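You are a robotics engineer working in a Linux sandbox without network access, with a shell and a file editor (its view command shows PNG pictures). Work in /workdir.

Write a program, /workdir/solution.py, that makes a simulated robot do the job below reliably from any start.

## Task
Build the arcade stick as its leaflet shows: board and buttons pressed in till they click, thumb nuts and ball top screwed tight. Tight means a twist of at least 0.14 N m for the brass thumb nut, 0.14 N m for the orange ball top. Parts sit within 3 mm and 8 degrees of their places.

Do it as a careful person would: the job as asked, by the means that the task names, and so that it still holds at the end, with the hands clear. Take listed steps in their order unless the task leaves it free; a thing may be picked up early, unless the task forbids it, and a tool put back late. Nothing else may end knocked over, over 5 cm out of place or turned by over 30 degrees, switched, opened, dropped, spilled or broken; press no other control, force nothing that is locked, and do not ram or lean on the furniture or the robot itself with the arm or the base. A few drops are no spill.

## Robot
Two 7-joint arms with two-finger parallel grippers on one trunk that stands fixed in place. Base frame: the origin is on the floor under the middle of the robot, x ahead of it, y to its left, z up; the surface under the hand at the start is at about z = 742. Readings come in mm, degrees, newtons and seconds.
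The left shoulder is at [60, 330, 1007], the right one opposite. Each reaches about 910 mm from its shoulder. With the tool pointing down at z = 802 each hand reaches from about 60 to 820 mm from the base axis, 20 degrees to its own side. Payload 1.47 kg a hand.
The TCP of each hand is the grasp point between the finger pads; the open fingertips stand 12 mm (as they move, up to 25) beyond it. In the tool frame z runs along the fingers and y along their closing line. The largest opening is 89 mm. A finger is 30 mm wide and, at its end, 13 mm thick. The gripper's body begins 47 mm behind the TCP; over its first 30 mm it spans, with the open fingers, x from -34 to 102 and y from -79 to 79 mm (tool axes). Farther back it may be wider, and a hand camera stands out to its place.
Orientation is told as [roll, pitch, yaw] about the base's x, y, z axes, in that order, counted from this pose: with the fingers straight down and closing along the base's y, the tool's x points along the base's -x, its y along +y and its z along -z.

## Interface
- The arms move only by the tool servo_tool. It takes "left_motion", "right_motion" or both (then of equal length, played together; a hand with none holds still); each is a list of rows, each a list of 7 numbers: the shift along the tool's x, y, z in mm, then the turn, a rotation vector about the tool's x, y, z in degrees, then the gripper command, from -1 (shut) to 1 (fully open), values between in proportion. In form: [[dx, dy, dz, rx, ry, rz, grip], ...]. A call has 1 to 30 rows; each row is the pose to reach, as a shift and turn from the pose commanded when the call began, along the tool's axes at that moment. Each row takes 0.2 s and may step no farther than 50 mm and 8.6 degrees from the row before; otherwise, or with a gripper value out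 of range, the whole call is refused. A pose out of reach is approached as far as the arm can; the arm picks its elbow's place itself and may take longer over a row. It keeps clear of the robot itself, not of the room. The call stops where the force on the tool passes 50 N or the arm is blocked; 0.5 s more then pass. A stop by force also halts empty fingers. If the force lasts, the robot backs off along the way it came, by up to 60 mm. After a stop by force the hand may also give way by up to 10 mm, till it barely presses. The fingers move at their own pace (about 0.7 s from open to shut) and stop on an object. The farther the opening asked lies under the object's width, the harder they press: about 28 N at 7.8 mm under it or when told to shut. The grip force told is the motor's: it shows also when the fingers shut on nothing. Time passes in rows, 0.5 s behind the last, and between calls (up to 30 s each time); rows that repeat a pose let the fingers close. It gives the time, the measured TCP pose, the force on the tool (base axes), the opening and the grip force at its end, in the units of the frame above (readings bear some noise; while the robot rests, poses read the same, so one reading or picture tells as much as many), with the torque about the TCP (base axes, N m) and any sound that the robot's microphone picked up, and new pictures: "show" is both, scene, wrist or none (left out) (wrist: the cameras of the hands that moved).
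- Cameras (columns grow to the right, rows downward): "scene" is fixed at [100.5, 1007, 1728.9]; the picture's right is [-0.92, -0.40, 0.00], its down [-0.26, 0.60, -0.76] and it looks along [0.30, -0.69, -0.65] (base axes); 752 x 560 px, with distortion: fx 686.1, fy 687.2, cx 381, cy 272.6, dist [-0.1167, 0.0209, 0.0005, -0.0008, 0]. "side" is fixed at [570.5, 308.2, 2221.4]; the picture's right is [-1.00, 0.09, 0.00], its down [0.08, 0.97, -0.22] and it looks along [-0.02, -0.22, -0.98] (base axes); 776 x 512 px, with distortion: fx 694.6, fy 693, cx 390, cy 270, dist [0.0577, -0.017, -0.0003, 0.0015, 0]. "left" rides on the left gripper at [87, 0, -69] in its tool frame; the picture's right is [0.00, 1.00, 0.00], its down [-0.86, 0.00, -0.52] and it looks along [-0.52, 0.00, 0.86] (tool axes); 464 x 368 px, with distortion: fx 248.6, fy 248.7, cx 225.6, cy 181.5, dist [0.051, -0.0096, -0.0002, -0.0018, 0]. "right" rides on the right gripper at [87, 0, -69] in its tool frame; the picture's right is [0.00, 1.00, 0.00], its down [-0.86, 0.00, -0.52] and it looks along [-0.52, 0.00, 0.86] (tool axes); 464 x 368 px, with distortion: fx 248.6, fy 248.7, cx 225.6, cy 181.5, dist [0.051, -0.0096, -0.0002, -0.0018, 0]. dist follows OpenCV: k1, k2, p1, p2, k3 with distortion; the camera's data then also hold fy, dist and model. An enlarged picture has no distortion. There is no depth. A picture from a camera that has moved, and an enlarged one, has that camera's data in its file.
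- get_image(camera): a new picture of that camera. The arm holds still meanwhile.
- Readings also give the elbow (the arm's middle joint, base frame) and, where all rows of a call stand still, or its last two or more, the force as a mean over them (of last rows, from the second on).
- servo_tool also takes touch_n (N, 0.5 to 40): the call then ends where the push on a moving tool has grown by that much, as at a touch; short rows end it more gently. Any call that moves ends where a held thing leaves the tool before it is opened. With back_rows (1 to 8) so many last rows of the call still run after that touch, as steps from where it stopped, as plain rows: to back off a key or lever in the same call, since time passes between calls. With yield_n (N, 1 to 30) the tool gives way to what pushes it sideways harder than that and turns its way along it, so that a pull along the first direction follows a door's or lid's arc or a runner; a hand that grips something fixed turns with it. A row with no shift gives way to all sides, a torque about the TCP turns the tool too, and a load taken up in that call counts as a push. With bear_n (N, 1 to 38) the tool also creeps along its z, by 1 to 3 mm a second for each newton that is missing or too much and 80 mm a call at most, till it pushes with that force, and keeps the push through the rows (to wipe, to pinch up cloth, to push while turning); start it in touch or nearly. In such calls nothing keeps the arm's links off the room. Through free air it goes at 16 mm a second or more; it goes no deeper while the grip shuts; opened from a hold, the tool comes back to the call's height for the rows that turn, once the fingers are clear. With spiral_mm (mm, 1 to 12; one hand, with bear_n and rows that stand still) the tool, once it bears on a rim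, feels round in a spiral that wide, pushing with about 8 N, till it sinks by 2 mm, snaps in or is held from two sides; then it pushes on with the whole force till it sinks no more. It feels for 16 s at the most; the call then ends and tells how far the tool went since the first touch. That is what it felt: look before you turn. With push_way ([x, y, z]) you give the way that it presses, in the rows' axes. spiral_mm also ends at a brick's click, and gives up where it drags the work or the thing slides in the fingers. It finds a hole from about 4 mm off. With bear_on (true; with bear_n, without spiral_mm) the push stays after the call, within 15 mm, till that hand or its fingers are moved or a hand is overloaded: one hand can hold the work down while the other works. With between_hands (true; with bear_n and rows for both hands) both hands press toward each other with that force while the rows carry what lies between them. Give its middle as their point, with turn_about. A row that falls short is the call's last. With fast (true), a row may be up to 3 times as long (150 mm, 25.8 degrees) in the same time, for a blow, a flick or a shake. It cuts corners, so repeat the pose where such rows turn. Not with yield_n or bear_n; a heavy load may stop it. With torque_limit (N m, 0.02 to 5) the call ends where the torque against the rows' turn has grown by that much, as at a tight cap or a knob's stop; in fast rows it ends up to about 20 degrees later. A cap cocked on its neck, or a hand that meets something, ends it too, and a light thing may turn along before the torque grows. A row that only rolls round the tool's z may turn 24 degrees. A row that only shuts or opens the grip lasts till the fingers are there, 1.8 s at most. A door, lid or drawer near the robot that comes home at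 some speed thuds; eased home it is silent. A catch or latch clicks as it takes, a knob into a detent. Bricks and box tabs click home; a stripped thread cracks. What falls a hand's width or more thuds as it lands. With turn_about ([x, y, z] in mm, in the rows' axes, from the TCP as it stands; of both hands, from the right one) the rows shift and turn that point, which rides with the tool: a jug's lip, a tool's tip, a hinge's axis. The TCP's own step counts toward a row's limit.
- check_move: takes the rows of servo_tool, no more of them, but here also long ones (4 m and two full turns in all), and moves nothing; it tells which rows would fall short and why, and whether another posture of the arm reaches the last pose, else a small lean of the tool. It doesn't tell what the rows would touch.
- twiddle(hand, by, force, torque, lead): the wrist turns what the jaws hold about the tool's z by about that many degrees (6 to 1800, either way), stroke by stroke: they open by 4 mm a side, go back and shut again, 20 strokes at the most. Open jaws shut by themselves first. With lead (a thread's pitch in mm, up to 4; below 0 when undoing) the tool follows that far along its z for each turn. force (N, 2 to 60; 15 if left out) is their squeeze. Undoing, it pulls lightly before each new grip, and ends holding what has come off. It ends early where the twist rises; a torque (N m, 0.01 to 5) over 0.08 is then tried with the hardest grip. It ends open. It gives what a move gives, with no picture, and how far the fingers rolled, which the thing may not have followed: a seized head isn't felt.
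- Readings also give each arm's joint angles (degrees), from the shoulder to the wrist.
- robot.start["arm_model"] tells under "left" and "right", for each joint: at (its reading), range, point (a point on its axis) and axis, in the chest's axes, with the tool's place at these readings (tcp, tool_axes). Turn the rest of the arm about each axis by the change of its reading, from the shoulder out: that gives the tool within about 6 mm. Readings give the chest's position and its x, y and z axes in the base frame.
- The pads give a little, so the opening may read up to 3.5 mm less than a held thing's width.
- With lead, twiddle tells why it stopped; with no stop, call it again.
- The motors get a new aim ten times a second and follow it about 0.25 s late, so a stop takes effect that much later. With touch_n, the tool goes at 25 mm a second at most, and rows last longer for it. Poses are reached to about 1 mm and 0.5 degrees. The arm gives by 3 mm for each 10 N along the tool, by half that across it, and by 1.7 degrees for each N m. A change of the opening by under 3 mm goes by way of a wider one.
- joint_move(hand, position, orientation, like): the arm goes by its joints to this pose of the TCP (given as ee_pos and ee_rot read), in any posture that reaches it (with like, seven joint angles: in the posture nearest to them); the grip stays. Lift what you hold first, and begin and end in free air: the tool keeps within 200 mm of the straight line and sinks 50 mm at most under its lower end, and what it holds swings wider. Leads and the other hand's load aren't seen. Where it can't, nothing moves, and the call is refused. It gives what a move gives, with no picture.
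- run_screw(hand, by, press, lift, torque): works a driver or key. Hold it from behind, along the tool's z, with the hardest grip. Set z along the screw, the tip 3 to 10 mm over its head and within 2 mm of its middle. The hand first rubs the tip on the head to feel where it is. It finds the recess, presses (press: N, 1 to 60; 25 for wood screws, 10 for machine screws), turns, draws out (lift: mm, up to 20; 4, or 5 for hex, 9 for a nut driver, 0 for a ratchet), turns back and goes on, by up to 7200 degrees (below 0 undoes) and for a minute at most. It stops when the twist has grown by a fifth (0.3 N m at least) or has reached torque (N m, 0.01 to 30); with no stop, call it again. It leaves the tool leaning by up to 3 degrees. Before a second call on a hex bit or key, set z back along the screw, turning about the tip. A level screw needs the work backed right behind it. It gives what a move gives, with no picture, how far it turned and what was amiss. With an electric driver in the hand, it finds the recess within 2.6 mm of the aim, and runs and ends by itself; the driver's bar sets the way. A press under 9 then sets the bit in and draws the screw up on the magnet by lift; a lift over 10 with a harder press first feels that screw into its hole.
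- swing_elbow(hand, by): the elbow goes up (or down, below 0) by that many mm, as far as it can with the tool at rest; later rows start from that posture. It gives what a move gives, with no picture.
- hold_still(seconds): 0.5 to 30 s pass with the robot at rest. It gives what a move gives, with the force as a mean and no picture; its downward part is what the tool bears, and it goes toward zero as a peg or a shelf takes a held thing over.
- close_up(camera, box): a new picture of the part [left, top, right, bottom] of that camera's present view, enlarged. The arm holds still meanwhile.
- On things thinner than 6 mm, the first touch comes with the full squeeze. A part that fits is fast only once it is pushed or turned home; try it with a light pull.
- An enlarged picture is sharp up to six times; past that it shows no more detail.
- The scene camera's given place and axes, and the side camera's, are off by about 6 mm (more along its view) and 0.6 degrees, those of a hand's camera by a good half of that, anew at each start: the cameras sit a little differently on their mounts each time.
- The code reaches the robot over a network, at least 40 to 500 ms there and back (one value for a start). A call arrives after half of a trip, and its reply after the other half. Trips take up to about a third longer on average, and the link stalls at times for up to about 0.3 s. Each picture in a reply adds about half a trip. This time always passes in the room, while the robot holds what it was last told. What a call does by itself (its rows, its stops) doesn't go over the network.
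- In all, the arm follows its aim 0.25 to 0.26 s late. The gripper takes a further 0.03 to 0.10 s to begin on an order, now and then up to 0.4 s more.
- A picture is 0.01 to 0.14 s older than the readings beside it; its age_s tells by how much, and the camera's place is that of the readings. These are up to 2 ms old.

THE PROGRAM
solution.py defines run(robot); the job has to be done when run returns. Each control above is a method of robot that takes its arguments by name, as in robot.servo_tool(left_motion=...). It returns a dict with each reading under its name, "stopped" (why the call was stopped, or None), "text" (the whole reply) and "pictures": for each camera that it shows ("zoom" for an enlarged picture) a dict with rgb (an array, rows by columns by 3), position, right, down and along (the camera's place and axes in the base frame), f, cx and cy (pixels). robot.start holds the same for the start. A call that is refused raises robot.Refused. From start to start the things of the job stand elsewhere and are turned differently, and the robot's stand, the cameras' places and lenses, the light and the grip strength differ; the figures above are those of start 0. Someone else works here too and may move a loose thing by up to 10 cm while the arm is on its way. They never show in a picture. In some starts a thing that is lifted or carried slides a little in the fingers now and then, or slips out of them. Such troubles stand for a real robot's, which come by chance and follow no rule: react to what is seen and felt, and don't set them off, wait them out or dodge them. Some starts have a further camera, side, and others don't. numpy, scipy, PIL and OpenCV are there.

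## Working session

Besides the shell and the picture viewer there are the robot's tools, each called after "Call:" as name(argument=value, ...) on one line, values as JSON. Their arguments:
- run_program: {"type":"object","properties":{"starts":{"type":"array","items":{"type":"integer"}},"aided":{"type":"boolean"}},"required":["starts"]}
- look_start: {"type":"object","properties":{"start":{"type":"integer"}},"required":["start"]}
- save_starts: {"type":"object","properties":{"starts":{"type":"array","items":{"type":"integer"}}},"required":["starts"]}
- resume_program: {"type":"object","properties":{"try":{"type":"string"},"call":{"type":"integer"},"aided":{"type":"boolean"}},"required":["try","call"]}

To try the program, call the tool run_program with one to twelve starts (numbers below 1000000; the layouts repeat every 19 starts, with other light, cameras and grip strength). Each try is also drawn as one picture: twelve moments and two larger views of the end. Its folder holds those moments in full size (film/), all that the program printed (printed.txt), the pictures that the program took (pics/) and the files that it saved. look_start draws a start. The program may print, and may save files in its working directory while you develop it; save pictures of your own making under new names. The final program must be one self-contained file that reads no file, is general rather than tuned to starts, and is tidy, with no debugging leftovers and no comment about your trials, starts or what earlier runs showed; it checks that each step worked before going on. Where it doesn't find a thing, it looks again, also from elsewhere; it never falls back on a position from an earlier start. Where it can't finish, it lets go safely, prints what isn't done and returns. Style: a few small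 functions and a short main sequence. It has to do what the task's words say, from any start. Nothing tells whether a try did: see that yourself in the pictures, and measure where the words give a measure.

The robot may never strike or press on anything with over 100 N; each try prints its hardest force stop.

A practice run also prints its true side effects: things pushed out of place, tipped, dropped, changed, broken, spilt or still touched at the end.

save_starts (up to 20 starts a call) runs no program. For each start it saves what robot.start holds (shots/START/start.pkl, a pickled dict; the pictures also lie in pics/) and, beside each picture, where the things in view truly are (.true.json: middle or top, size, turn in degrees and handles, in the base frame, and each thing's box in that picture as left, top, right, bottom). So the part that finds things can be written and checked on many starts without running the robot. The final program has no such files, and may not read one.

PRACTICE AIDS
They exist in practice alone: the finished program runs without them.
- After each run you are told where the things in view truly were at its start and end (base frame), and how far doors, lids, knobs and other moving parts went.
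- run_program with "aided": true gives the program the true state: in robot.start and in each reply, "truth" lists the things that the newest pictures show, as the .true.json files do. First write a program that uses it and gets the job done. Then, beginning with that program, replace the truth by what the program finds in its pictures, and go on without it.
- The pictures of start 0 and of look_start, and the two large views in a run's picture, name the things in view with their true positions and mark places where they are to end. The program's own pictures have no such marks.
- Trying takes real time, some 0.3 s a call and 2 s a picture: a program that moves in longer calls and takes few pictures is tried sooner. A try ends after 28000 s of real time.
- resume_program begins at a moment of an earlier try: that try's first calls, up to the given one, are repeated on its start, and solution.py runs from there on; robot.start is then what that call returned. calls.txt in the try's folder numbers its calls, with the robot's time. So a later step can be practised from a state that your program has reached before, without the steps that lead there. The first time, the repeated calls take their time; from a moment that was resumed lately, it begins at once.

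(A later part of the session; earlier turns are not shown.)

```bash
cd /workdir && ls -la && wc -l src/* && cat build.py
```

```text
total 376
drwxr-xr-x 12 agent agent  4096 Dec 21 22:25 .
drwxr-xr-x 22 root  root   4096 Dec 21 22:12 ..
-rw-r--r--  1 agent agent   286 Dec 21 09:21 M007.pkl
-rw-r--r--  1 agent agent   849 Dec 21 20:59 ax.py
-rw-r--r--  1 agent agent   385 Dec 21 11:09 build.py
-rw-r--r--  1 agent agent 17698 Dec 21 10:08 core.py
-rwxr-xr-x  1 agent agent   318 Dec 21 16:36 ctx.sh
-rw-r--r--  1 agent agent  2611 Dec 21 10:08 dev.py
-rw-r--r--  1 agent agent 15252 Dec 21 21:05 ed1.py
-rw-r--r--  1 agent agent  1339 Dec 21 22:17 ed2.py
-rw-r--r--  1 agent agent   659 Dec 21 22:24 ed3.py
-rw-r--r--  1 agent agent  2416 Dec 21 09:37 exp.py
-rw-r--r--  1 agent agent 11292 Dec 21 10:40 exp014.py
-rw-r--r--  1 agent agent  6440 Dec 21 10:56 exp016.py
-rw-r--r--  1 agent agent  4457 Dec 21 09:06 geo.py
-rw-r--r--  1 agent agent  5671 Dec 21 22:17 hooks.py
-rw-r--r--  1 agent agent   905 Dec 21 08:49 layouts.py
-rwxr-xr-x  1 agent agent   338 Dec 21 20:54 lg.sh
-rw-r--r--  1 agent agent  2442 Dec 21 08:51 lib0.py
-rw-r--r--  1 agent agent  3355 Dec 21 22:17 mock.py
-rw-r--r--  1 agent agent   578 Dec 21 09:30 mont.py
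-rw-r--r--  1 agent agent  1908 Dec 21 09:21 off.py
-rw-r--r--  1 agent agent  1962 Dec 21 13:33 offl.py
-rw-r--r--  1 agent agent  1215 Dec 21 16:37 pg.py
drwxr-xr-x  2 agent agent  4096 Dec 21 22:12 pics
drwxr-xr-x 91 agent agent  4096 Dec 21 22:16 runs
-rw-r--r--  1 agent agent  2582 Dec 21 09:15 shapes.py
-rw-r--r--  1 agent agent   717 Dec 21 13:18 sheet.py
drwxr-xr-x 21 agent agent  4096 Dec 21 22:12 shots
-rw-r--r--  1 agent agent   635 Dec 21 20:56 slid.py
-rw-r--r--  1 agent agent   808 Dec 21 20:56 slips.py
-rw-r--r--  1 agent agent  1314 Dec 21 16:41 sm.py
-rw-r--r--  1 agent agent 68448 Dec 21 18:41 solution.py
drwxr-xr-x  2 agent agent  4096 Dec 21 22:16 src
drwxr-xr-x  2 agent agent  4096 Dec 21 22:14 src_017
drwxr-xr-x  2 agent agent  4096 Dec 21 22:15 src_018
drwxr-xr-x  2 agent agent  4096 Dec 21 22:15 src_019
drwxr-xr-x  2 agent agent  4096 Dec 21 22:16 src_020
-rw-r--r--  1 agent agent  1030 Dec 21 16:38 st.py
drwxr-xr-x  3 agent agent  4096 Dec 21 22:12 start0
-rw-r--r--  1 agent agent   231 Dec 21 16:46 sub.py
-rw-r--r--  1 agent agent   663 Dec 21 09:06 t1.py
-rw-r--r--  1 agent agent   780 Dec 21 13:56 t10.py
-rw-r--r--  1 agent agent   581 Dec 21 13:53 t11.py
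-rw-r--r--  1 agent agent   898 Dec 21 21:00 t12.py
-rw-r--r--  1 agent agent   800 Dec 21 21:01 t13.py
-rw-r--r--  1 agent agent   520 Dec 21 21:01 t14.py
-rw-r--r--  1 agent agent   887 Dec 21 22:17 t15.py
-rw-r--r--  1 agent agent   951 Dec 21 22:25 t16.py
-rw-r--r--  1 agent agent  2697 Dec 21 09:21 t2.py
-rw-r--r--  1 agent agent   982 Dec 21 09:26 t3.py
-rw-r--r--  1 agent agent   386 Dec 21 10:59 t4.py
-rw-r--r--  1 agent agent   528 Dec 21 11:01 t5.py
-rw-r--r--  1 agent agent   335 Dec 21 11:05 t6.py
-rw-r--r--  1 agent agent   666 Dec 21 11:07 t7.py
-rw-r--r--  1 agent agent   805 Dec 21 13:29 t8.py
-rw-r--r--  1 agent agent  1414 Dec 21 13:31 t9.py
-rw-r--r--  1 agent agent   642 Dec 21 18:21 ti.py
-rw-r--r--  1 agent agent  1247 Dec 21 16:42 tl.py
-rw-r--r--  1 agent agent   548 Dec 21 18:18 tw.py
drwxr-xr-x  2 agent agent  4096 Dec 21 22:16 v
-rw-r--r--  1 agent agent   398 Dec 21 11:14 var1.py
-rw-r--r--  1 agent agent  1103 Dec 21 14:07 var2.py
-rw-r--r--  1 agent agent   236 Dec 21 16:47 var3.py
  170 src/a_geometry.py
  127 src/b_kit.py
  211 src/c_pictures.py
  146 src/d_bench.py
  235 src/e_arms.py
  423 src/f_job.py
 1312 total
import glob,sys,pickle
s=''.join(open(f).read() for f in sorted(glob.glob('/workdir/src/*.py'))).rstrip('\n')+'\n'
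if len(sys.argv)>1:
    L=[pickle.load(open(f'/workdir/shots/{k}/start.pkl','rb'))['left_ee_pos'] for k in range(19)]
    s+=open('/workdir/hooks.py').read()+f'LAYOUTS={L}\n'
    if sys.argv[1]!='-': s+=open(sys.argv[1]).read()
open('/workdir/solution.py','w').write(s)
```

```bash
cd /workdir && cat src/a_geometry.py src/b_kit.py
```

```text
import re
from collections import Counter
from contextlib import suppress
from dataclasses import dataclass, replace
from functools import cached_property
from itertools import combinations, product

import cv2
import numpy as np
from scipy.optimize import least_squares
from scipy.spatial.transform import Rotation

UP = np.array([0.0, 0.0, 1.0])
CAMERA, WRIST = (87, 0, -69), (0, 0, -247)      # in the tool's frame
inv = np.linalg.inv
norm = np.linalg.norm


# ---------------------------------------------------------------- geometry

def unit(v):
    return np.asarray(v, float) / norm(v)


def wrap(angle, period=360.0):
    return (angle + period / 2) % period - period / 2


def frame(origin=(0, 0, 0), turn=(0, 0, 0)):
    """A pose as a 4 x 4 matrix, from its origin and a rotation vector in degrees."""
    pose = np.eye(4)
    pose[:3, :3], pose[:3, 3] = Rotation.from_rotvec(np.array(turn, float), degrees=True).as_matrix(), origin
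    return pose


def upright(origin, yaw=0.0):
    return frame(origin, yaw * UP)


def turn_of(pose):
    return Rotation.from_matrix(pose[:3, :3]).as_rotvec(degrees=True)


def yaw_of(pose):
    return np.degrees(np.arctan2(pose[1, 0], pose[0, 0]))


def heading_of(tool):
    return np.degrees(np.arctan2(-tool[0, 1], tool[1, 1]))


def tilt_of(pose):
    return np.degrees(np.arccos(np.clip(pose[2, 2], -1, 1)))


def carry(pose, points):
    return np.asarray(points, float) @ pose[:3, :3].T + pose[:3, 3]


def nudged(pose, shift=(0, 0, 0), turn=(0, 0, 0)):
    """The pose shifted and turned about its own origin, both along the base's axes."""
    return frame(pose[:3, 3] + shift, turn) @ frame(turn=turn_of(pose))


def raised(pose, height):
    return nudged(pose, height * UP)


def centred(pose, point, place):
    """The pose shifted so that its own point comes to the place."""
    return nudged(pose, place - carry(pose, point))


def glide(start, poses, step):
    """Poses in small steps that lead through the given ones."""
    path = []
    for last, pose in zip([start, *poses], poses):
        shift, turn = (pose - last)[:3, 3], turn_of(pose @ inv(last))
        count = int(max(norm(shift) / step, norm(turn) / 8.2)) + 1
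        path += [nudged(last, share * shift, share * turn) for share in np.arange(1, count + 1) / count]
    return path


def tool_pose(tcp, yaw=0.0, pitch=0.0, roll=0.0):
    turn = Rotation.from_euler("xyz", [roll, pitch, yaw], degrees=True).as_rotvec(degrees=True)
    return frame(tcp, turn) @ frame(turn=(0, 180, 0))


def fingertip(opening):
    """How far the fingertips stand beyond the TCP."""
    return np.sqrt(55 ** 2 - (opening / 2 - 8.9) ** 2) - 30.0


# Edges are rows of a point and the edge's direction there.

def circle(centre, radius, count=24):
    a = (np.arange(count) + 0.5) * 2 * np.pi / count
    return np.c_[np.asarray(centre) + radius * np.c_[np.cos(a), np.sin(a), 0 * a], -np.sin(a), np.cos(a), 0 * a]


def line(start, end, step):
    way = np.subtract(end, start)
    count = max(1, int(norm(way) / step))
    return np.c_[start + np.outer((np.arange(count) + 0.5) / count, way), np.tile(unit(way), (count, 1))]


def polyline(corners, z, step):
    return np.vstack([line((*a, z), (*b, z), step) for a, b in zip(corners, corners[1:])])


def rectangle(x, y, width, depth, z, step):
    signs = [(-1, -1), (1, -1), (1, 1), (-1, 1), (-1, -1)]
    return polyline([(x + a * width / 2, y + b * depth / 2) for a, b in signs], z, step)


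def placed(pose, edges):
    return np.c_[carry(pose, edges[:, :3]), edges[:, 3:] @ pose[:3, :3].T]


class Shape:
    """Cylinders (x, y, radius, bottom, top), boxes (x, y, width, depth, bottom, top), spheres and drawn edges.

    Cores are boxes that show no edges."""

    def __init__(self, cylinders=(), boxes=(), spheres=(), marks=(), cores=(), step=2.0):
        self.cylinders, self.boxes, self.spheres, self.step = cylinders, [*boxes, *cores], spheres, step
        self.fixed = list(marks)
        for x, y, radius, *levels in cylinders:
            self.fixed += [circle((x, y, z), radius, max(10, int(6.3 * radius / step))) for z in levels]
        for *plan, bottom, top in boxes:
            self.fixed += [rectangle(*plan, z, step) for z in (bottom, top)]

    def contains(self, points, margin=0.0):
        x, y, z = np.moveaxis(points, -1, 0)
        inside = np.zeros(x.shape, bool)
        for cx, cy, radius, bottom, top in self.cylinders:
            inside |= (np.hypot(x - cx, y - cy) < radius + margin) & (z > bottom - margin) & (z < top + margin)
        for cx, cy, width, depth, bottom, top in self.boxes:
            inside |= ((abs(x - cx) < width / 2 + margin) & (abs(y - cy) < depth / 2 + margin)
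                       & (z > bottom - margin) & (z < top + margin))
        for height, radius in self.spheres:
            inside |= np.hypot(np.hypot(x, y), z - height) < radius + margin
        return inside

    def hides(self, points, eye, depths=np.geomspace(0.4, 90, 36)):
        way = (eye - points) / norm(eye - points, axis=1, keepdims=True)
        return self.contains(points[:, None] + way[:, None] * depths[:, None], -0.1).any(1)

    def outline(self, eye):
        """The edges that are seen from the eye."""
        edges = list(self.fixed)
        for x, y, radius, bottom, top in self.cylinders:
            bearing = np.arctan2(eye[1] - y, eye[0] - x)
            spread = np.arccos(radius / max(radius, np.hypot(eye[0] - x, eye[1] - y)))
            for a in (bearing - spread, bearing + spread):
                at = (x + radius * np.cos(a), y + radius * np.sin(a))
                edges.append(line((*at, bottom), (*at, top), self.step))
        for height, radius in self.spheres:
            way = eye - height * UP
            share = radius / norm(way)
            facing = frame(height * UP, Rotation.align_vectors([way], [UP])[0].as_rotvec(degrees=True))
            edges.append(placed(facing, circle((0, 0, radius * share), radius * np.sqrt(1 - share ** 2), 60)))
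        edges = np.vstack(edges)
        return edges[~self.hides(edges[:, :3], eye)]

    def hull(self, pose):
        """Points that span the shape."""
        return carry(pose, np.vstack([*self.fixed, self.outline(carry(inv(pose), pose[:3, 3] + 900 * UP))])[:, :3])


# ---------------------------------------------------------------- the kit, in mm above each part's underside

TABLE = 742.0
TRAY, STAND, RIM, LID = 8.0, 20.0, 50.0, 53.0
HOLES = {"red": [(-10, 5), (-10, -33)], "yellow": [(26, 19), (26, -19)], "green": [(62, 19), (62, -19)],
         "blue": [(98, 13), (98, -25)], "white": [(-30, 58), (6, 58)]}
STUDS = [(-118, 68), (-118, -68), (118, 68), (118, -68)]
SHAFT, POSTS = (-80, -4), (40, 8)
STRIPE = np.array([(-130, -48.8), (-44.1, -48.8), (-23.3, -64.8), (130, -64.8)])
STRIPE_SIDE = np.array([(0, 4.2), (2.6, 4.2), (2.6, 4.2), (0, 4.2)])
SIGNS = [(a, b) for a in (-1, 1) for b in (-1, 1)]
ANY_TURN = range(0, 360, 15)

# Hue in degrees, saturation and brightness, each from and to.
COLOURS = {"red": [-15, 10, 0.45, 1, 30, 999], "orange": [10, 35, 0.55, 1, 30, 999],
           "yellow": [36, 66, 0.25, 1, 30, 999], "green": [110, 170, 0.35, 1, 30, 999],
           "blue": [205, 240, 0.45, 1, 30, 999], "white": [-99, 360, 0, 0.14, 90, 999],
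           "black": [-99, 360, 0, 1, 0, 105], "mat": [170, 206, 0.12, 0.45, 100, 999],
           "wood": [25, 62, 0.22, 0.62, 70, 999], "stripe": [8, 30, 0.22, 1, 130, 999],
           "brass": [34, 70, 0.1, 0.9, 40, 999]}


@dataclass(eq=False)
class Part:
    name: str
    shape: Shape
    height: float
    radius: float
    spots: dict = None             # for each of its colours, points that show it
    period: float = 0.0            # the turn after which it looks the same; 0 for round parts
    levels: tuple = (0.0, TRAY)    # heights above the bench at which it may stand
    tilts: tuple = ()              # at which it may lie, besides upright
    match: float = 0.4             # the least share of its edges that a close picture must show
    grips: tuple = ()              # the closing line's turn, and the part's width along it
    band: float = 0.0              # the height at which the pads take it
    bite: float = 0.0              # how far the fingertips reach past that
    turns: tuple = ANY_TURN        # in which it fits its place
    lean: float = 5.0              # how far the hand may lean there
    depths: tuple = ()             # heights above its place at which it meets it, is caught, and is let go
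    crown: float = 0.0             # the height at which it is pressed till it clicks
    lead: float = 0.0              # of its thread

    @property
    def middle(self):
        return self.height / 2 * UP


def button(colour, bore):
    shape = Shape(cylinders=[(0, 0, bore - 0.45, 1, 25), (0, 0, bore + 1.6, 25, 27.5), (0, 0, bore - 2.6, 27.5, 31.7)])
    return Part(colour + " button", shape, 32, bore + 1.6, {colour: circle(24 * UP, bore - 7, 8)},
                tilts=(40, 90, 180), match=0.5, grips=[(0, 2 * bore + 3.2)], band=26, bite=6,
                depths=(24.5, 22.5, 14.5), crown=32.8)


CASE = Part("case", Shape(
    cylinders=[(POSTS[0] + 26 * a, POSTS[1] + 14 * b, 3.9, 8, 14) for a, b in SIGNS],
    boxes=[(128.5 * s, 0, 3, 160, 0, RIM) for s in (-1, 1)] + [(0, 78.5 * s, 260, 3, 0, RIM) for s in (-1, 1)]
    + [(*stud, 18, 18, 8, RIM) for stud in STUDS] + [(SHAFT[0] + 30 * s, SHAFT[1], 3.2, 63, 8, 18) for s in (-1, 1)]
    + [(SHAFT[0], SHAFT[1] + 30 * s, 63, 3.2, 8, 18) for s in (-1, 1)], step=4),
    66, 150, {"black": rectangle(*SHAFT, 60, 60, 13, 15)}, period=360, levels=(0,), match=0.35)
CASE_ROOM = Shape(boxes=[(0, 0, 260, 160, 0, 120)])
PANEL = Part("top panel", Shape(
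    marks=[circle((*hole, 3), 12 if colour == "white" else 15) for colour in HOLES for hole in HOLES[colour]]
    + [circle((*stud, 3), 3, 8) for stud in STUDS] + [circle((*SHAFT, 3), 12), circle((*SHAFT, 3), 29, 60)]
    + [polyline(STRIPE + s * STRIPE_SIDE, 3, 3) for s in (-1, 1)] + [rectangle(0, 0, 260, 160, 3, 8)]),
    3, 150, {"stripe": polyline(STRIPE, 3, 10)}, period=360,
    levels=(STAND, RIM, RIM + 14, 0), bite=3, turns=[0], lean=60, depths=(24, 3, -1))
LEVER = Part("lever unit", Shape(
    cylinders=[(0, 0, 4.4, 42, 72), (0, 0, 3, 72, 81)], boxes=[(0, 0, 55.2, 55.2, 0, 21), (0, 0, 55.8, 55.8, 41, 42)],
    marks=[circle((21 * a, 21 * b, 42), 2.5, 12) for a, b in SIGNS]
    + [line((27.6 * a, 27.6 * b, 0), (27.6 * a, 27.6 * b, 21), 3) for a, b in SIGNS], cores=[(0, 0, 52, 52, 21, 41)], step=3),
    82, 40, {}, period=90, tilts=(20, 45, 90), match=0.46, grips=[(0, 56)], band=41, bite=16, turns=[0, 180],
    depths=(11, 3, -2))
BOARD = Part("board", Shape(
    boxes=[(0, 0, 62, 37.6, 0, 1.6), (0, -15.2, 52, 6, 1.6, 8.6), (0, 14, 12.5, 9.4, 1.6, 9.1)],
    marks=[circle((26 * s, 14, 1.6), 2, 12) for s in (-1, 1)]),
    9, 36, {"green": rectangle(0, 3, 48, 12, 1.6, 8)}, period=360, levels=(STAND, TRAY, 0), match=0.45,
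    grips=[(0, 37.6), (90, 62), (180, 37.6), (270, 62)], band=1, bite=4, turns=[0], depths=(6, 3, -2), crown=2)
NUT = Part("thumb nut", Shape(
    cylinders=[(0, 0, 6.5, 0, 3), (0, 0, 10.75, 3, 12)], marks=[circle(12 * UP, 2.8, 16), circle(0 * UP, 3.6, 16)],
    step=1.2), 12, 11, {"brass": circle(9 * UP, 6, 8)}, tilts=(40, 90, 180), match=0.6, grips=[(0, 21.5)],
    band=8.5, bite=5, depths=(13, 8, 3), lead=0.8)
BUTTONS = {colour: button(colour, 12 if colour == "white" else 15) for colour in HOLES}
SLEEVE = Part("sleeve", Shape(
    cylinders=[(0, 0, 6.25, 0, 29.4)], marks=[circle(z * UP, 4.75) for z in (0, 29.4)], step=1.5),
    29.4, 6.25, {"orange": line(2 * UP, 22 * UP, 3)}, tilts=(40, 90), match=0.5, grips=[(0, 12.5)], band=20,
    bite=7, depths=(40, 20, 2))
WASHER = Part("dust washer", Shape(cylinders=[(0, 0, 18.9, 0, 2)], marks=[circle(z * UP, 7) for z in (0, 2)]),
              2, 19, {"black": circle(UP, 13, 12)}, levels=(STAND, TRAY, 0), tilts=(20, 42, 65, 90), match=0.5,
              grips=[(0, 37.8)], band=1, bite=7, lean=35, depths=(26, 17, 7))
BALL = Part("ball top", Shape(spheres=[(16.0, 17.4)]), 33.4, 17.4, {"orange": circle(16 * UP, 10, 8)}, match=0.5,
            grips=[(0, 34.8)], band=16, bite=8, depths=(9, 6, 2), lead=1.0)

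# The leaflet's steps: each part and its place in the case's frame.
STEPS = [(LEVER, (*SHAFT, 7)), (BOARD, (*POSTS, 13.5)), (PANEL, (0, 0, RIM)), *[(NUT, (*stud, LID)) for stud in STUDS],
         *[(BUTTONS[colour], (*hole, 28.5)) for colour in HOLES for hole in HOLES[colour]],
         (SLEEVE, (*SHAFT, 49)), (WASHER, (*SHAFT, LID)), (BALL, (*SHAFT, 80.3))]
CROSSWISE = [upright((20, 0, RIM), turn) for turn in (-90, 90)]


def is_covered(steps):
    return any(part is PANEL for part, _ in steps)


def lid_with(steps):
    """The panel, with all that stands out of it after these steps."""
    cylinders = [(x + place[0], y + place[1], radius, max(bottom + place[2], LID) - RIM, top + place[2] - RIM)
                 for part, place in steps for x, y, radius, bottom, top in part.shape.cylinders if top + place[2] > LID]
    return replace(PANEL, shape=Shape(cylinders, marks=PANEL.shape.fixed, step=3))


def levelled(part, pose):
    return centred(upright(0 * UP, yaw_of(pose)), part.middle, carry(pose, part.middle))


def resting(part, levels, tilts):
    """Poses over the origin in which the part may rest."""
    poses = []
    for tilt in tilts:
        period = 360 if tilt % 180 else part.period
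        for yaw in np.arange(0, period, min(30, 350 / part.radius)) if period else [0]:
            pose = centred(upright(0 * UP, yaw) @ frame(turn=(tilt, 0, 0)), part.middle, part.middle)
            lowest = part.shape.hull(pose)[:, 2].min() if tilt else 0
            poses += [raised(pose, level - lowest) for level in levels]
    return poses
```

```bash
cd /workdir && cat src/c_pictures.py src/d_bench.py
```

```text
# ---------------------------------------------------------------- pictures

def white_balance(rgb):
    """Gains for red, green and blue that give the bench's mat the same colour in each camera."""
    pixels = rgb.reshape(-1, 3).astype(float)
    red, green, blue = pixels.T + 8
    mat = pixels[(blue > 1.04 * red) & (blue < 1.6 * red) & (green > 1.06 * red) & (green > 90)]
    gains = (146, 172, 183) / np.median(mat, axis=0) if len(mat) else np.ones(3)
    return np.float32(gains / gains.min())


def edge_images(image):
    """For four directions, how strong an edge the image has along it, up to 255."""
    dx, dy = cv2.Sobel(image, cv2.CV_32F, 1, 0), cv2.Sobel(image, cv2.CV_32F, 0, 1)
    across = np.sqrt([cv2.transform(d * d, np.ones((1, 3))) for d in (dy, 0.7 * (dy - dx), dx, 0.7 * (dy + dx))])
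    return np.clip((across - 0.6 * across[[2, 3, 0, 1]]) * 2.8, 0, 255)


def direction_of(x, y):
    return np.int32(np.round(np.degrees(np.arctan2(y, x)) / 45) % 4)


class View:
    """An undistorted picture from a hand's camera."""

    def __init__(self, picture, arm):
        self.rgb, self.f = np.uint8(picture["rgb"]), picture["f"]
        self.centre = np.array([picture["cx"], picture["cy"]]) - 0.5
        self.arm, self.tool, self.opening = arm, arm.pose, arm.opening

    @property
    def camera(self):
        return self.tool @ self.arm.mount

    @property
    def eye(self):
        return self.camera[:3, 3]

    def project(self, points):
        local = carry(inv(self.camera), points)
        return self.centre + self.f * local[..., :2] / np.maximum(local[..., 2:], 1)

    def sample(self, image, points):
        return cv2.remap(image, np.float32(self.project(points[None, :, :3])), None, cv2.INTER_NEAREST)[0]

    @cached_property
    def clear(self):
        """1 where the picture isn't hidden by the fingers."""
        mask, tip = np.zeros(self.rgb.shape[:2], np.uint8), fingertip(self.opening)
        mask[3:-3, 3:-3] = 1
        for side in (-1, 1):
            for near, far, back, front in [(-1, 7, 40, -1), (-1, 15, 40, 8), (-6, 30, 90, 34)]:
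                corners = [(x, side * (self.opening / 2 + y), tip - z)
                           for x in (-16, 16) for y in (near, far) for z in (back, front)]
                cv2.fillConvexPoly(mask, cv2.convexHull(np.int32(self.project(carry(self.tool, corners)))), 0)
        return mask

    def coloured(self, colour):
        """255 where the picture has the colour."""
        hsv = cv2.cvtColor(cv2.GaussianBlur(np.minimum(self.rgb * self.arm.gains, 255), None, 0.7), cv2.COLOR_RGB2HSV)
        hsv[..., 0] -= 360 * (hsv[..., 0] > 300)
        return cv2.inRange(hsv, *np.reshape(COLOURS[colour], (3, 2)).T.astype(float))

    def outline(self, shape, pose, floor=0.0):
        """The shape's edges above the floor that this picture shows, in the shape's own frame."""
        edges = shape.outline(carry(inv(pose), self.eye))
        points = carry(pose, edges[:, :3])
        floor = min(floor, points[:, 2].max(initial=0) - 2.5)
        return edges[(self.sample(self.clear, points) > 0) & (points[:, 2] > floor)]

    def support(self, edges, shifts, blur):
        """How well the picture shows the edges after each shift, seen with the blur in mm."""
        zoom = min(1, norm(edges[:, :3].mean(0) - self.eye) / self.f / blur)
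        strength = edge_images(cv2.resize(self.rgb, None, fx=zoom, fy=zoom, interpolation=cv2.INTER_AREA))
        at, middle = self.project(edges[:, :3]), edges[:, :3].mean(0)
        ways = direction_of(*(self.project(edges[:, :3] + edges[:, 3:]) - at).T)
        pixels = np.float32((at + (self.project(middle + shifts) - self.project(middle))[:, None] + 0.5) * zoom - 0.5)
        return sum(cv2.remap(strength[way], pixels[:, ways == way], None, cv2.INTER_LINEAR).sum(1) for way in set(ways)) / len(ways)

    def find_edges(self, edges, reach):
        """For each edge point: the nearest sharp change of colour across it, within the reach in mm.

        Gives its pixel, the normal, whether there is one, and the pixels in a mm."""
        scale = self.f / norm(edges[:, :3].mean(0) - self.eye)
        reach, at = max(2, round(reach * scale)), self.project(edges[:, :3])
        along = self.project(edges[:, :3] + 0.1 * edges[:, 3:]) - at
        along /= norm(along, axis=1, keepdims=True) + 1e-9
        normal, steps = along[:, ::-1] * [1, -1], np.arange(-reach - 1, reach + 1.01, 0.5)
        grid, image = at[:, None] + steps[:, None] * normal[:, None], np.float32(self.rgb)
        lines = [cv2.remap(image, np.float32(grid + side * along[:, None]), None, cv2.INTER_LINEAR,
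                           borderMode=cv2.BORDER_REPLICATE) for side in (-1, 0, 1)]
        profile = sum(lines) / 3
        slope, steps = norm(profile[:, 2:] - profile[:, :-2], axis=2), steps[1:-1]
        slope = np.sqrt(np.maximum(0, slope ** 2 - (0.7 * norm(lines[2] - lines[0], axis=2)[:, 1:-1]) ** 2))
        best = (np.sqrt(slope) * np.exp(-0.4 * (steps / reach) ** 2))[:, 1:-1].argmax(1) + 1
        before, peak, after = (slope[np.arange(len(best)), best + k] for k in (-1, 0, 1))
        offset = steps[best] + 0.25 * np.clip((before - after) / np.minimum(before - 2 * peak + after, -1e-6), -2, 2)
        good = (peak > 5) & (peak >= before) & (peak >= after)
        return at + offset[:, None] * normal, normal, good, np.full(len(at), scale)


def fit_step(model, x, reach, stiffness):
    """Moves x so that the edges of model(x), a list of (view, edges), come onto the pictures' edges."""
    found = [view.find_edges(edges, reach) for view, edges in model(x)]
    pixels, normal, good, scale = map(np.concatenate, zip(*found))

    def misses(x):
        return ((np.vstack([view.project(edges[:, :3]) for view, edges in model(x)]) - pixels) * normal).sum(1)

    miss = misses(x)
    slope = np.array([misses(x + 0.01 * e) - miss for e in np.eye(len(x))]).T / 0.01
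    step, spring, reach = 0 * x, np.diag(stiffness), np.maximum(2, reach * scale)
    for width in np.geomspace(reach, np.maximum(0.5, reach / 5), 6):
        weighted = slope.T * good / (1 + ((miss + slope @ step) / width) ** 2)
        step = -np.linalg.solve(weighted @ slope + spring, weighted @ miss + spring @ x)
    return x + step, np.mean(good & (abs(miss + slope @ step) < np.maximum(1.2, 0.4 * scale)))


LEVEL = np.array([0.3, 0.3, 1e6, 1e6, 1e6, 0.3])
FREE = np.array([0.3, 0.3, 0.3, 0.05, 0.05, 0.05])


def best_shift(views, part, guess, floor, reach=8):
    """The guess shifted to where the views show most of the part's edges, and a score for that."""
    steps = np.linspace(-reach, reach, 19)
    shifts, score = np.array(list(product(steps, steps, steps if len(views) > 1 else [0]))), np.zeros(1)
    for view in views:
        edges = placed(guess, view.outline(part.shape, guess, floor))
        if len(edges):
            score = score + view.support(edges[::len(edges) // 120 + 1], shifts, reach / 10)
    return nudged(guess, shifts[score.argmax()] * score.any()), score.max()


def fit_pose(views, part, guess, stiffness, reach=1.5, floor=0.0):
    """The pose near the guess at which the part matches the views, and the share of its edges that match."""
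    def pose_at(x):
        return centred(nudged(guess, turn=x[3:]), part.middle, carry(guess, part.middle) + x[:3])

    x, quality = np.zeros(6), 0.0
    for reach in np.geomspace(reach, 0.7, 6):
        seen = [(view, view.outline(part.shape, pose_at(x), floor)) for view in views]
        seen = [(view, edges) for view, edges in seen if len(edges) > 10]
        if not seen:
            return guess, 0.0
        x, quality = fit_step(lambda x: [(view, placed(pose_at(x), edges)) for view, edges in seen], x, reach, stiffness)
    return pose_at(x), quality


def track(view, part, guess, stiffness=LEVEL):
    return fit_pose([view], part, best_shift([view], part, guess, 0)[0], stiffness)


def free_fits(views, part, guesses, floor=0.0):
    """Fits from the first of the guesses and from the likeliest ones."""
    shifted = sorted((best_shift(views, part, pose, floor) for pose in guesses), key=lambda pair: -pair[1])
    starts = [guesses[0]] + [pose for pose, _ in shifted[:4]]
    return [fit_pose(views, part, start, FREE, reach, floor) for start, reach in product(starts, (1.5, 4))]


def likelihood(part, pose, floor):
    """Highest for an upright pose on a known level. Only an upright part can reach below the floor, into a hole."""
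    lowest, tilt = part.shape.hull(pose)[:, 2].min() - TABLE, tilt_of(pose)
    possible = (tilt < 45 or TABLE + lowest > floor - 3) if floor else -2.5 < lowest < max(STAND, *part.levels) + 4
    return possible * (1 if min(abs(lowest - level) for level in (*part.levels, LID)) < 2 else 0.8) * (1 if tilt < 8 else 0.95)


def identify(views, part, guess, floor):
    """The part's pose near the guess, however it lies or has caught, and the share of its edges that match."""
    def best_of(poses, lifts=(0,)):
        guesses = [centred(pose, part.middle, carry(guess, part.middle) + lift * UP) for lift in lifts for pose in poses]
        fits = [(*fit, likelihood(part, fit[0], floor)) for fit in free_fits(views, part, guesses, floor)]
        pose, quality, weight = max(fits, key=lambda fit: fit[1] * fit[2])
        return pose, quality * bool(weight)

    turns = [(0, 0, 0)] + [(180, 0, 0)] * (180 in part.tilts) + [(0, 0, 180)] * (part is BOARD)
    pose, quality = best_of([guess @ frame(turn=turn) for turn in turns])
    if part.tilts and quality < part.match + 0.12:
        pose, quality = best_of([pose, *resting(part, [0], (0, *part.tilts))], (0, part.depths[0]) if floor else (0,))
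    if tilt_of(pose) < 8:
        pose = levelled(part, pose)
        pose[2, 3] = next((TABLE + z for z in part.levels if abs(TABLE + z - pose[2, 3]) < 2), pose[2, 3])
        pose = fit_pose(views, part, pose, LEVEL, 1, floor)[0]
    for colour, spots in part.spots.items():
        share = np.mean([view.sample(view.coloured(colour), placed(pose, spots)) for view in views]) / 255
        quality *= min(1, share / 0.25)
    return pose, quality


def fit_mount(views, panel, spots):
    """Fits a camera's place on its hand to views of spots on the panel. Gives the panel's pose, and the match."""
    arm, mount = views[0].arm, views[0].arm.mount
    shown = [view.project(carry(best_shift([view], PANEL, panel, 0, 24)[0], spot)) for view, spot in zip(views, spots)]

    def pose_at(x):
        arm.mount = mount @ frame(x[3:6], x[6:])
        return nudged(panel, (*x[:2], 0), x[2] * UP)

    def misses(x):
        points = carry(pose_at(x), spots)
        offsets = [(view.project(point) - pixel) * 80 / view.f for view, point, pixel in zip(views, points, shown)]
        return np.r_[np.ravel(offsets), x / (30, 30, 1, 12, 12, 12, 0.3, 0.3, 0.3)]

    x = least_squares(misses, np.zeros(9), loss="soft_l1").x
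    for reach in (6, 5, 4, 3, 2, 1.5, 1, 0.5, 0.3):
        pose = pose_at(x)
        seen = [(view, view.outline(PANEL.shape, pose)) for view in views]
        x, quality = fit_step(lambda x: [(view, placed(pose_at(x), edges)) for view, edges in seen if len(edges)],
                              x, reach, np.r_[[0.1] * 6, [10] * 3])
    return pose_at(x * (quality > 0.6)), quality


# ---------------------------------------------------------------- the map of the bench

CELL, BORDER = 2.0, 80
GRID = np.stack(np.mgrid[160:900:CELL, -640:580:CELL, TABLE:TABLE + 1], -1)[:, :, 0]
ROWS, COLUMNS = SIZE = GRID.shape[:2]


def cell_of(points):
    cells = np.round((np.asarray(points)[..., :2] - GRID[0, 0, :2]) / CELL).astype(int)
    return tuple(np.moveaxis(np.clip(cells, 0, np.subtract(SIZE, 1)), -1, 0))


@dataclass(eq=False)
class Match:
    """A place where a part may be."""
    part: Part
    pose: np.ndarray
    score: float

    @cached_property
    def middle(self):
        return carry(self.pose, self.part.middle)

    def is_near(self, point):
        return norm((self.middle - point)[:2]) < 14


class Scan:
    """Views of the bench that overlap. What they agree on at some level is at that level."""

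    def __init__(self, views):
        self.views, self.layers = views, {}
        self.steepness = [np.uint8(255 * ((view.eye[2] - TABLE) / norm(GRID - view.eye, axis=2)) ** 3) for view in views]

    def slices(self, images, z):
        """The images as they fall on the level z, each with a mask of the cells that it shows."""
        corners = np.float32([(-20, -20), (-20, 20), (20, -20), (20, 20)])
        for view, image in zip(self.views, images):
            cells = corners + np.float32(cell_of(view.eye)[::-1])
            pixels = view.project(np.c_[GRID[0, 0, :2] + CELL * cells[:, ::-1], [TABLE + z] * 4])
            warp = cv2.getPerspectiveTransform(np.float32(pixels), cells)
            yield [np.float32(cv2.warpPerspective(layer, warp, SIZE[::-1])) for layer in (image, view.clear)]

    def layer(self, colour, z):
        """In what share of the views each cell has the colour or, without one, an edge in each of four directions."""
        if (colour, z) not in self.layers:
            total, count, images = 0, 30, [view.coloured(colour) if colour else view.rgb for view in self.views]
            for (image, seen), weight in zip(self.slices(images, z), self.steepness):
                if not colour:
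                    image, seen = edge_images(image), cv2.erode(seen, None)
                total, count = total + seen * weight * image, count + seen * weight
            self.layers[colour, z] = [np.pad(share, BORDER) for share in np.uint8(total / count).reshape(-1, *SIZE)]
        return self.layers[colour, z]

    def support(self, edges, colour=None):
        """How well the views show the edges, or the colour along them, when they are shifted to each cell."""
        total = np.zeros(SIZE, np.uint16)
        ways = direction_of(edges[:, 4], edges[:, 3]) * (not colour)
        for row, column, level, way in np.int32(np.c_[np.round(edges[:, :3] / (CELL, CELL, 4)), ways]):
            total += self.layer(colour, 4 * level)[way][BORDER + row:, BORDER + column:][:ROWS, :COLUMNS]
        return total / np.float32(255 * len(edges))

    def search(self, part, poses, count, weights=1.0):
        """The best matches of the part in any of the poses, with their scores, each weighted by its cell."""
        best, which, found = np.zeros(SIZE, np.float32), np.zeros(SIZE, int), []
        for k, pose in enumerate(poses):
            edges = placed(pose, part.shape.outline(carry(inv(pose), 500 * UP)))
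            edges = edges[abs(edges[:, 5]) < 0.8]
            score = self.support(edges[::len(edges) // 80 + 1]) * (1 if tilt_of(pose) < 1 else 0.8) * weights
            for colour, spots in part.spots.items():
                score *= self.support(placed(pose, spots), colour)
            which[score > best], best = k, np.maximum(best, score)
        for _ in range(count):
            cell = np.unravel_index(best.argmax(), SIZE)
            found.append((nudged(poses[which[cell]], GRID[cell]), best[cell]))
            best[norm(GRID - GRID[cell], axis=2) < part.radius + 12] = 0
        return found

    def heights(self):
        """Over each cell, the lowest level through which the bare mat or the tray is seen."""
        heights = np.full(SIZE, 300, np.float32)
        mat, wood = ([cv2.morphologyEx(view.coloured(colour), cv2.MORPH_OPEN, np.ones((size, size))) for view in self.views]
                     for colour, size in [("mat", 3), ("wood", 7)])
        for z in (230, 180, 140, 110, 90, 70, 55, 42, 32, 24, 16, TRAY, 0):
            bare = map(np.maximum, mat, wood) if z else mat
            heights[sum(seen * image for image, seen in self.slices(bare, z)) > 400] = z
        before_edge = np.cumsum(heights < 30, axis=0) == 0
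        return np.where(before_edge & (GRID[..., 0] < 330), heights.clip(max=30), heights)


def footprint(part, pose, margin):
    mask = np.ones(SIZE, np.uint8)
    cv2.fillConvexPoly(mask, cv2.convexHull(np.int32(cell_of(part.shape.hull(pose))[::-1]).T.copy()), 0)
    return CELL * cv2.distanceTransform(mask, cv2.DIST_L2, 5) <= margin


def hand_points(opening):
    """Points on the outside of the fingers, the gripper, its camera and the wrist, in the tool's frame."""
    tip, y = fingertip(opening), opening / 2
    half = [(x, y + out, tip - back) for x in np.arange(-15, 16, 5) for out, back in [(0, 0), (6, 0), (13, 10), (28, 34)]]
    half += [(x, y, -47) for x in (-34, 0, 34) for y in (0, 40, 79)] + [(x, 25, -47) for x in (70, 102)]
    half += [(x, y, z) for x, y in [(-50, 0), (-35, 35), (0, 50), (35, 35)] for z in (-120, -180, -240)]
    return np.vstack([half, np.multiply(half, (1, -1, 1))])


class Bench:
    """How high things stand over each cell of the bench, and which cells have had room for a thing to come to."""

    def __init__(self):
        self.heights, self.vacant = np.full(SIZE, 300, np.float32), np.zeros(SIZE, bool)

    def renew(self, heights):
        self.heights, self.vacant = heights, self.vacant | (self.heights <= 16)

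    def stamp(self, part, pose):
        self.heights[footprint(part, pose, 4)] = part.shape.hull(pose)[:, 2].max() - TABLE

    def stamp_case(self, case, steps):
        """Enters the case as it is after these steps, with the nuts standing for their studs."""
        cells, levels = footprint(CASE, case, 3), np.arange(2, 120, 3)
        columns = carry(inv(case), GRID[cells])[:, None] + levels[:, None] * UP
        solid = CASE.shape.contains(columns, 3) | (levels <= (LID if is_covered(steps) else TRAY))
        for part, place in steps + [(NUT, (*stud, LID)) for stud in STUDS]:
            solid |= part.shape.contains(columns - place, 2)
        self.heights[cells], self.vacant[cells] = (solid * levels).max(1), True

    def clear(self, part, pose):
        cells, level = footprint(part, pose, 6), part.shape.hull(pose)[:, 2].min() - TABLE
        self.heights[cells] = np.minimum(self.heights[cells], max(0, round(level) - 6))

    def bareness(self, point, radius):
        """The share of a circle round the point on which nothing stands."""
        return np.mean(self.heights[cell_of(circle(point, radius))] <= 16)

    def crowding(self, tools, opening, target):
        """For each pose of the tool, how much of what stands on the bench would be in its way or hide the target."""
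        openings = np.broadcast_to(opening, len(tools))
        points = np.array([carry(tool, hand_points(width)) for tool, width in zip(tools, openings)])
        sight = np.array([np.linspace(target, carry(tool, CAMERA), 28)[3:] for tool in tools])
        cost = 6.0 * (TABLE + self.heights[cell_of(sight)] > sight[..., 2]).sum(1)
        for size, weight in [(3, 1.0), (9, 0.15)]:
            tops = cv2.dilate(self.heights, np.ones((size, size)))[cell_of(points)]
            cost += weight * np.clip(TABLE + tops + size - points[..., 2], 0, 25).sum(1, where=tops > 0)
        return cost
```

```bash
cd /workdir && cat src/e_arms.py
```

```text
# ---------------------------------------------------------------- the arms

TRAVEL = TABLE + 150       # the hands cross the bench at this height,
FRONT = 530                # and no farther out than this, since tall things stand at its back
TWIST = 0.2


class Setback(Exception):
    """Something didn't work, and may be tried again."""


class NotThere(Setback):
    """A close look didn't show the part."""


class Rig:
    """The robot, with its latest readings and whether it has heard a part click home."""

    def __init__(self, robot):
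        self.robot, self.reply, self.clicked = robot, robot.start, False

    def call(self, control, **arguments):
        self.reply = self.ask(control, **arguments)
        return self.reply

    def ask(self, control, **arguments):
        try:
            reply = getattr(self.robot, control)(**arguments)
        except self.robot.Refused as refusal:
            raise Setback(f"{control} was refused: {refusal}")
        self.clicked |= bool(re.search("heard.*(snap|click)", reply["text"]))
        return reply


class Arm:
    def __init__(self, rig, name):
        start = rig.robot.start
        self.rig, self.name, self.side, self.grip = rig, name, 1 if name == "left" else -1, 1.0
        self.shoulder = np.add(start["chest position"], start["arm_model"][name]["point"][0])
        self.rest = self.wound(self.shoulder + (290, self.side * 190, 0), 70)
        self.lens = lens = start["pictures"][name]
        camera = frame(lens["position"])
        camera[:3, :3] = np.array([lens["right"], lens["down"], lens["along"]]).T
        self.mount, self.gains = inv(self.pose) @ nudged(camera), white_balance(lens["rgb"])

    def read(self, key):
        return np.array(self.rig.reply[f"{self.name}_{key}"], float)

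    @property
    def pose(self):
        return tool_pose(self.read("ee_pos"), *self.read("ee_rot")[::-1])

    @property
    def opening(self):
        return float(self.read("opening"))

    @property
    def is_twisted(self):
        return any(abs(self.read("joint angles")[[0, 2, 4]]) > (120, 80, 50))

    @property
    def is_parked(self):
        return self.is_at(self.rest) and all(abs(self.read("joint angles")[[2, 4]]) < 25)

    def is_at(self, pose):
        return norm((self.pose - pose)[:3, 3]) < 6 and norm(turn_of(inv(pose) @ self.pose)) < 3

    # Planning

    def bearing(self, point):
        x, y, _ = point - self.shoulder
        return np.degrees(np.arctan2(y, x))

    def winding(self, tool):
        """How far the wrist is wound in this pose, from 0 to 360 degrees. It can't turn through 0."""
        return self.side * (heading_of(tool) - self.bearing(carry(tool, WRIST))) % 360

    def wound(self, tcp, winding):
        return tool_pose(tcp, self.bearing(tcp) + self.side * winding)

    def strain(self, tool):
        """A cost that grows as the pose, or the one over it, nears the arm's limits."""
        wrist = carry(tool, WRIST) + max(0, TRAVEL - tool[2, 3]) * UP - self.shoulder
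        along, winding = wrist @ tool[:3, 2], self.winding(tool)
        stretch = np.hypot(np.sqrt(wrist @ wrist - along ** 2) - 76, along)
        beyond = np.array([(stretch - 600) / 35, (55 - winding) / 25, (winding - 270) / 42,
                           (280 - norm(wrist[:2])) / 100, (190 - wrist[0]) / 80]).clip(0)
        return np.inf if beyond.max() > 1.6 else 20 * beyond @ beyond + abs(winding - 100) / 40

    def route(self, start, goal):
        """Up, back to the front of the bench, across the way round that the wrist allows, out and down."""
        tops = [raised(pose, max(0, TRAVEL - pose[2, 3])) for pose in (start, goal)]
        ends = [nudged(top, (min(0, FRONT - top[0, 3]), 0, 0)) for top in tops]
        windings = [self.winding(start), self.winding(goal)]
        if np.allclose(start, self.pose):
            joint = 180 + self.read("joint angles")[6]
            windings[0] = joint + wrap(windings[0] - joint)
        turn = self.side * (windings[1] - windings[0]) + self.bearing(carry(goal, WRIST)) - self.bearing(carry(start, WRIST))
        lean = turn_of(inv(nudged(start, turn=turn * UP)) @ goal)
        across = [nudged(ends[0], share * (ends[1] - ends[0])[:3, 3], share * turn * UP) @ frame(turn=share * lean)
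                  for share in (0, 1 / 3, 2 / 3, 1)]
        return [tops[0], *across, tops[1], goal]

    def motion(self, poses):
        """The poses as rows, with turns that run on past half a circle."""
        rows, turn, back = [], 0, inv(self.pose)
        for pose in poses:
            short = turn_of(back @ pose)
            turn = min(short, short * (1 - 360 / (norm(short) + 1e-9)), key=lambda way: norm(way - turn))
            rows.append(np.r_[(back @ pose)[:3, 3], turn, self.grip].tolist())
        return {self.name + "_motion": rows}

    def can_visit(self, goals, may_unwind):
        """Whether the hand gets to the goals in turn, if need be after the arm has taken another posture."""
        poses = sum((self.route(a, b) for a, b in zip([self.pose, *goals], goals)), [])
        text = self.rig.ask("check_move", **self.motion(poses))["text"]
        if may_unwind and "another posture" in text and not self.is_parked:
            self.park()
            return self.can_visit(goals, False)
        return "every row is in reach" in text

    # Moving

    def play(self, poses, **options):
        return self.rig.call("servo_tool", **self.motion(poses), **options)["stopped"]

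    def move(self, *poses, step=45.0, **options):
        """Moves through the poses; gives the reason if it was stopped."""
        while poses:
            path = glide(self.pose, poses, step)
            path, poses = path[:20], path[20:]
            stopped = self.play(path if poses else path + path[-1:], **options)
            if stopped:
                return stopped

    def travel(self, goal, **options):
        *across, goal = self.route(self.pose, goal)
        stopped = self.move(*across, *glide(across[-1], [goal], 20), **options)
        stopped = stopped or (not self.is_at(goal) and self.move(goal, touch_n=10))
        if stopped or not self.is_at(goal):
            raise Setback(f"the {self.name} hand didn't get there: {stopped or 'out of reach'}")

    def park(self):
        """Goes out of the way, in an unwound posture."""
        if not self.is_at(self.rest):
            self.move(*self.route(self.pose, self.rest))
        if not self.is_at(self.rest):
            self.move(raised(self.pose, self.rest[2, 3] - self.pose[2, 3]))
        if not self.is_parked:
            self.rig.call("joint_move", hand=self.name, position=self.rest[:3, 3].tolist(),
                          orientation=[0, 0, heading_of(self.rest)], like=[10 * self.side - 30, -25, 0, 135, 0, 70, -110])

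    def settle(self, pose, tolerance):
        """Comes down onto the pose in short steps, each of which takes out some of the last one's sideways error."""
        for k in range(4, -1, -1):
            aim = nudged(pose, 0.6 * k * UP + (k < 4) * 0.3 * (self.pose - pose)[:3, 3] * (1, 1, 0))
            if self.move(aim, step=12, touch_n=8) or norm((self.pose - pose)[:2, 3]) < tolerance:
                break

    def lower(self, pose, force):
        """Goes straight down to the pose's height, or till it touches; gives how far above that it ends."""
        self.move(raised(self.pose, pose[2, 3] - self.pose[2, 3]), step=3, touch_n=force)
        return self.pose[2, 3] - pose[2, 3]

    def bear(self, force, **options):
        self.play([self.pose] * 6, bear_n=force, **options)

    def feel_in(self, pose, slack, gently):
        """Lowers what it holds to the pose, feeling round if it catches; tells whether it came within the slack."""
        if gently:
            self.lower(pose, 4)
        elif all(self.lower(pose, force) > slack and self.opening > 3 for force in (5, 12)):
            self.bear(8, spiral_mm=3, push_way=(-UP @ self.pose[:3, :3]).tolist())
        return self.pose[2, 3] - pose[2, 3] <= slack

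    # The fingers

    def set_opening(self, width):
        self.grip = float(np.clip(2 * width / 88.8 - 1, -1, 1))

    def work_fingers(self, width):
        self.set_opening(width)
        self.play([self.pose])

    def let_go(self):
        self.work_fingers(self.opening + 10)
        self.move(raised(self.pose, 25), step=8)

    def twiddle(self, by, **options):
        """Turns what is in the jaws; tells whether the twist rose as high as it should."""
        text = self.rig.call("twiddle", hand=self.name, by=by, **options)["text"]
        slipped = re.search(r"strokes slip, at about ([\d.]*\d) N m", text)
        return "rose to the torque" in text or bool(slipped) and float(slipped[1]) > 0.9 * TWIST

    def tighten(self, lead):
        """Screws down what is in the jaws; tells whether it came tight twice running."""
        options = dict(force=20, lead=lead, torque=TWIST)
        return any(self.twiddle(1440, **options) and self.twiddle(180, **options) for _ in range(4))

    # The camera

    def facing(self, point, distance, yaw, pitch=0.0):
        """The tool's pose from which its camera has the point in the middle of the picture."""
        return centred(tool_pose(point, yaw, pitch), carry(self.mount, distance * UP), point)

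    def look(self, point=None, radius=np.inf):
        """A picture of the whole view, or of the given radius round the point."""
        lens, size = self.lens, np.array(self.lens["rgb"].shape[1::-1])
        local = UP if point is None else carry(inv(self.pose @ self.mount), point)
        flat = local[:2] / local[2]
        middle = (lens["f"] * flat * (1 + lens["dist"][0] * flat @ flat) + [lens["cx"], lens["cy"]]) / size
        half = np.clip(lens["f"] * radius / local[2] / size[1], 1 / 12, 1 / 2)
        middle = np.clip(middle, half, 1 - half)
        box = np.round(np.r_[(middle - half) * size, (middle + half) * size]).astype(int).tolist()
        return View(self.rig.ask("close_up", camera=self.name, box=box)["pictures"]["zoom"], self)

    def look_at(self, part, pose):
        return self.look(carry(pose, part.middle), max(part.radius, part.height / 2) + 14)

    def calibrate(self, panel):
        """Looks at the panel from many sides to learn how the camera sits on the hand; gives the panel's pose."""
        views, spots = [], [(0, 0, 3)] * 2 + [(-50, -15, 3)] * 3 + [(20, -20, 3), (0, 0, 3)]
        stands = [(320, 60, 0, 130, 80), (320, 60, 0, 130, -80), (175, 60, 0, 55, 0), (250, 140, 15, 85, 0),
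                  (175, 230, 0, 55, 0), (175, 230, 0, 55, 0), (300, 230, 0, 130, -60)]
        for point, (distance, winding, pitch, radius, aside) in zip(carry(panel, spots), stands):
            bearing = self.bearing(point)
            aim = carry(upright(point, bearing), (0, aside, 0))
            self.move(*self.route(self.pose, self.facing(aim, distance, bearing + self.side * winding, pitch)))
            views.append(self.look(point, radius))
        panel, quality = fit_mount(views, panel, spots)
        if quality <= 0.6:
            raise Setback(f"the {self.name} camera doesn't see the panel where it was")
        return panel
```

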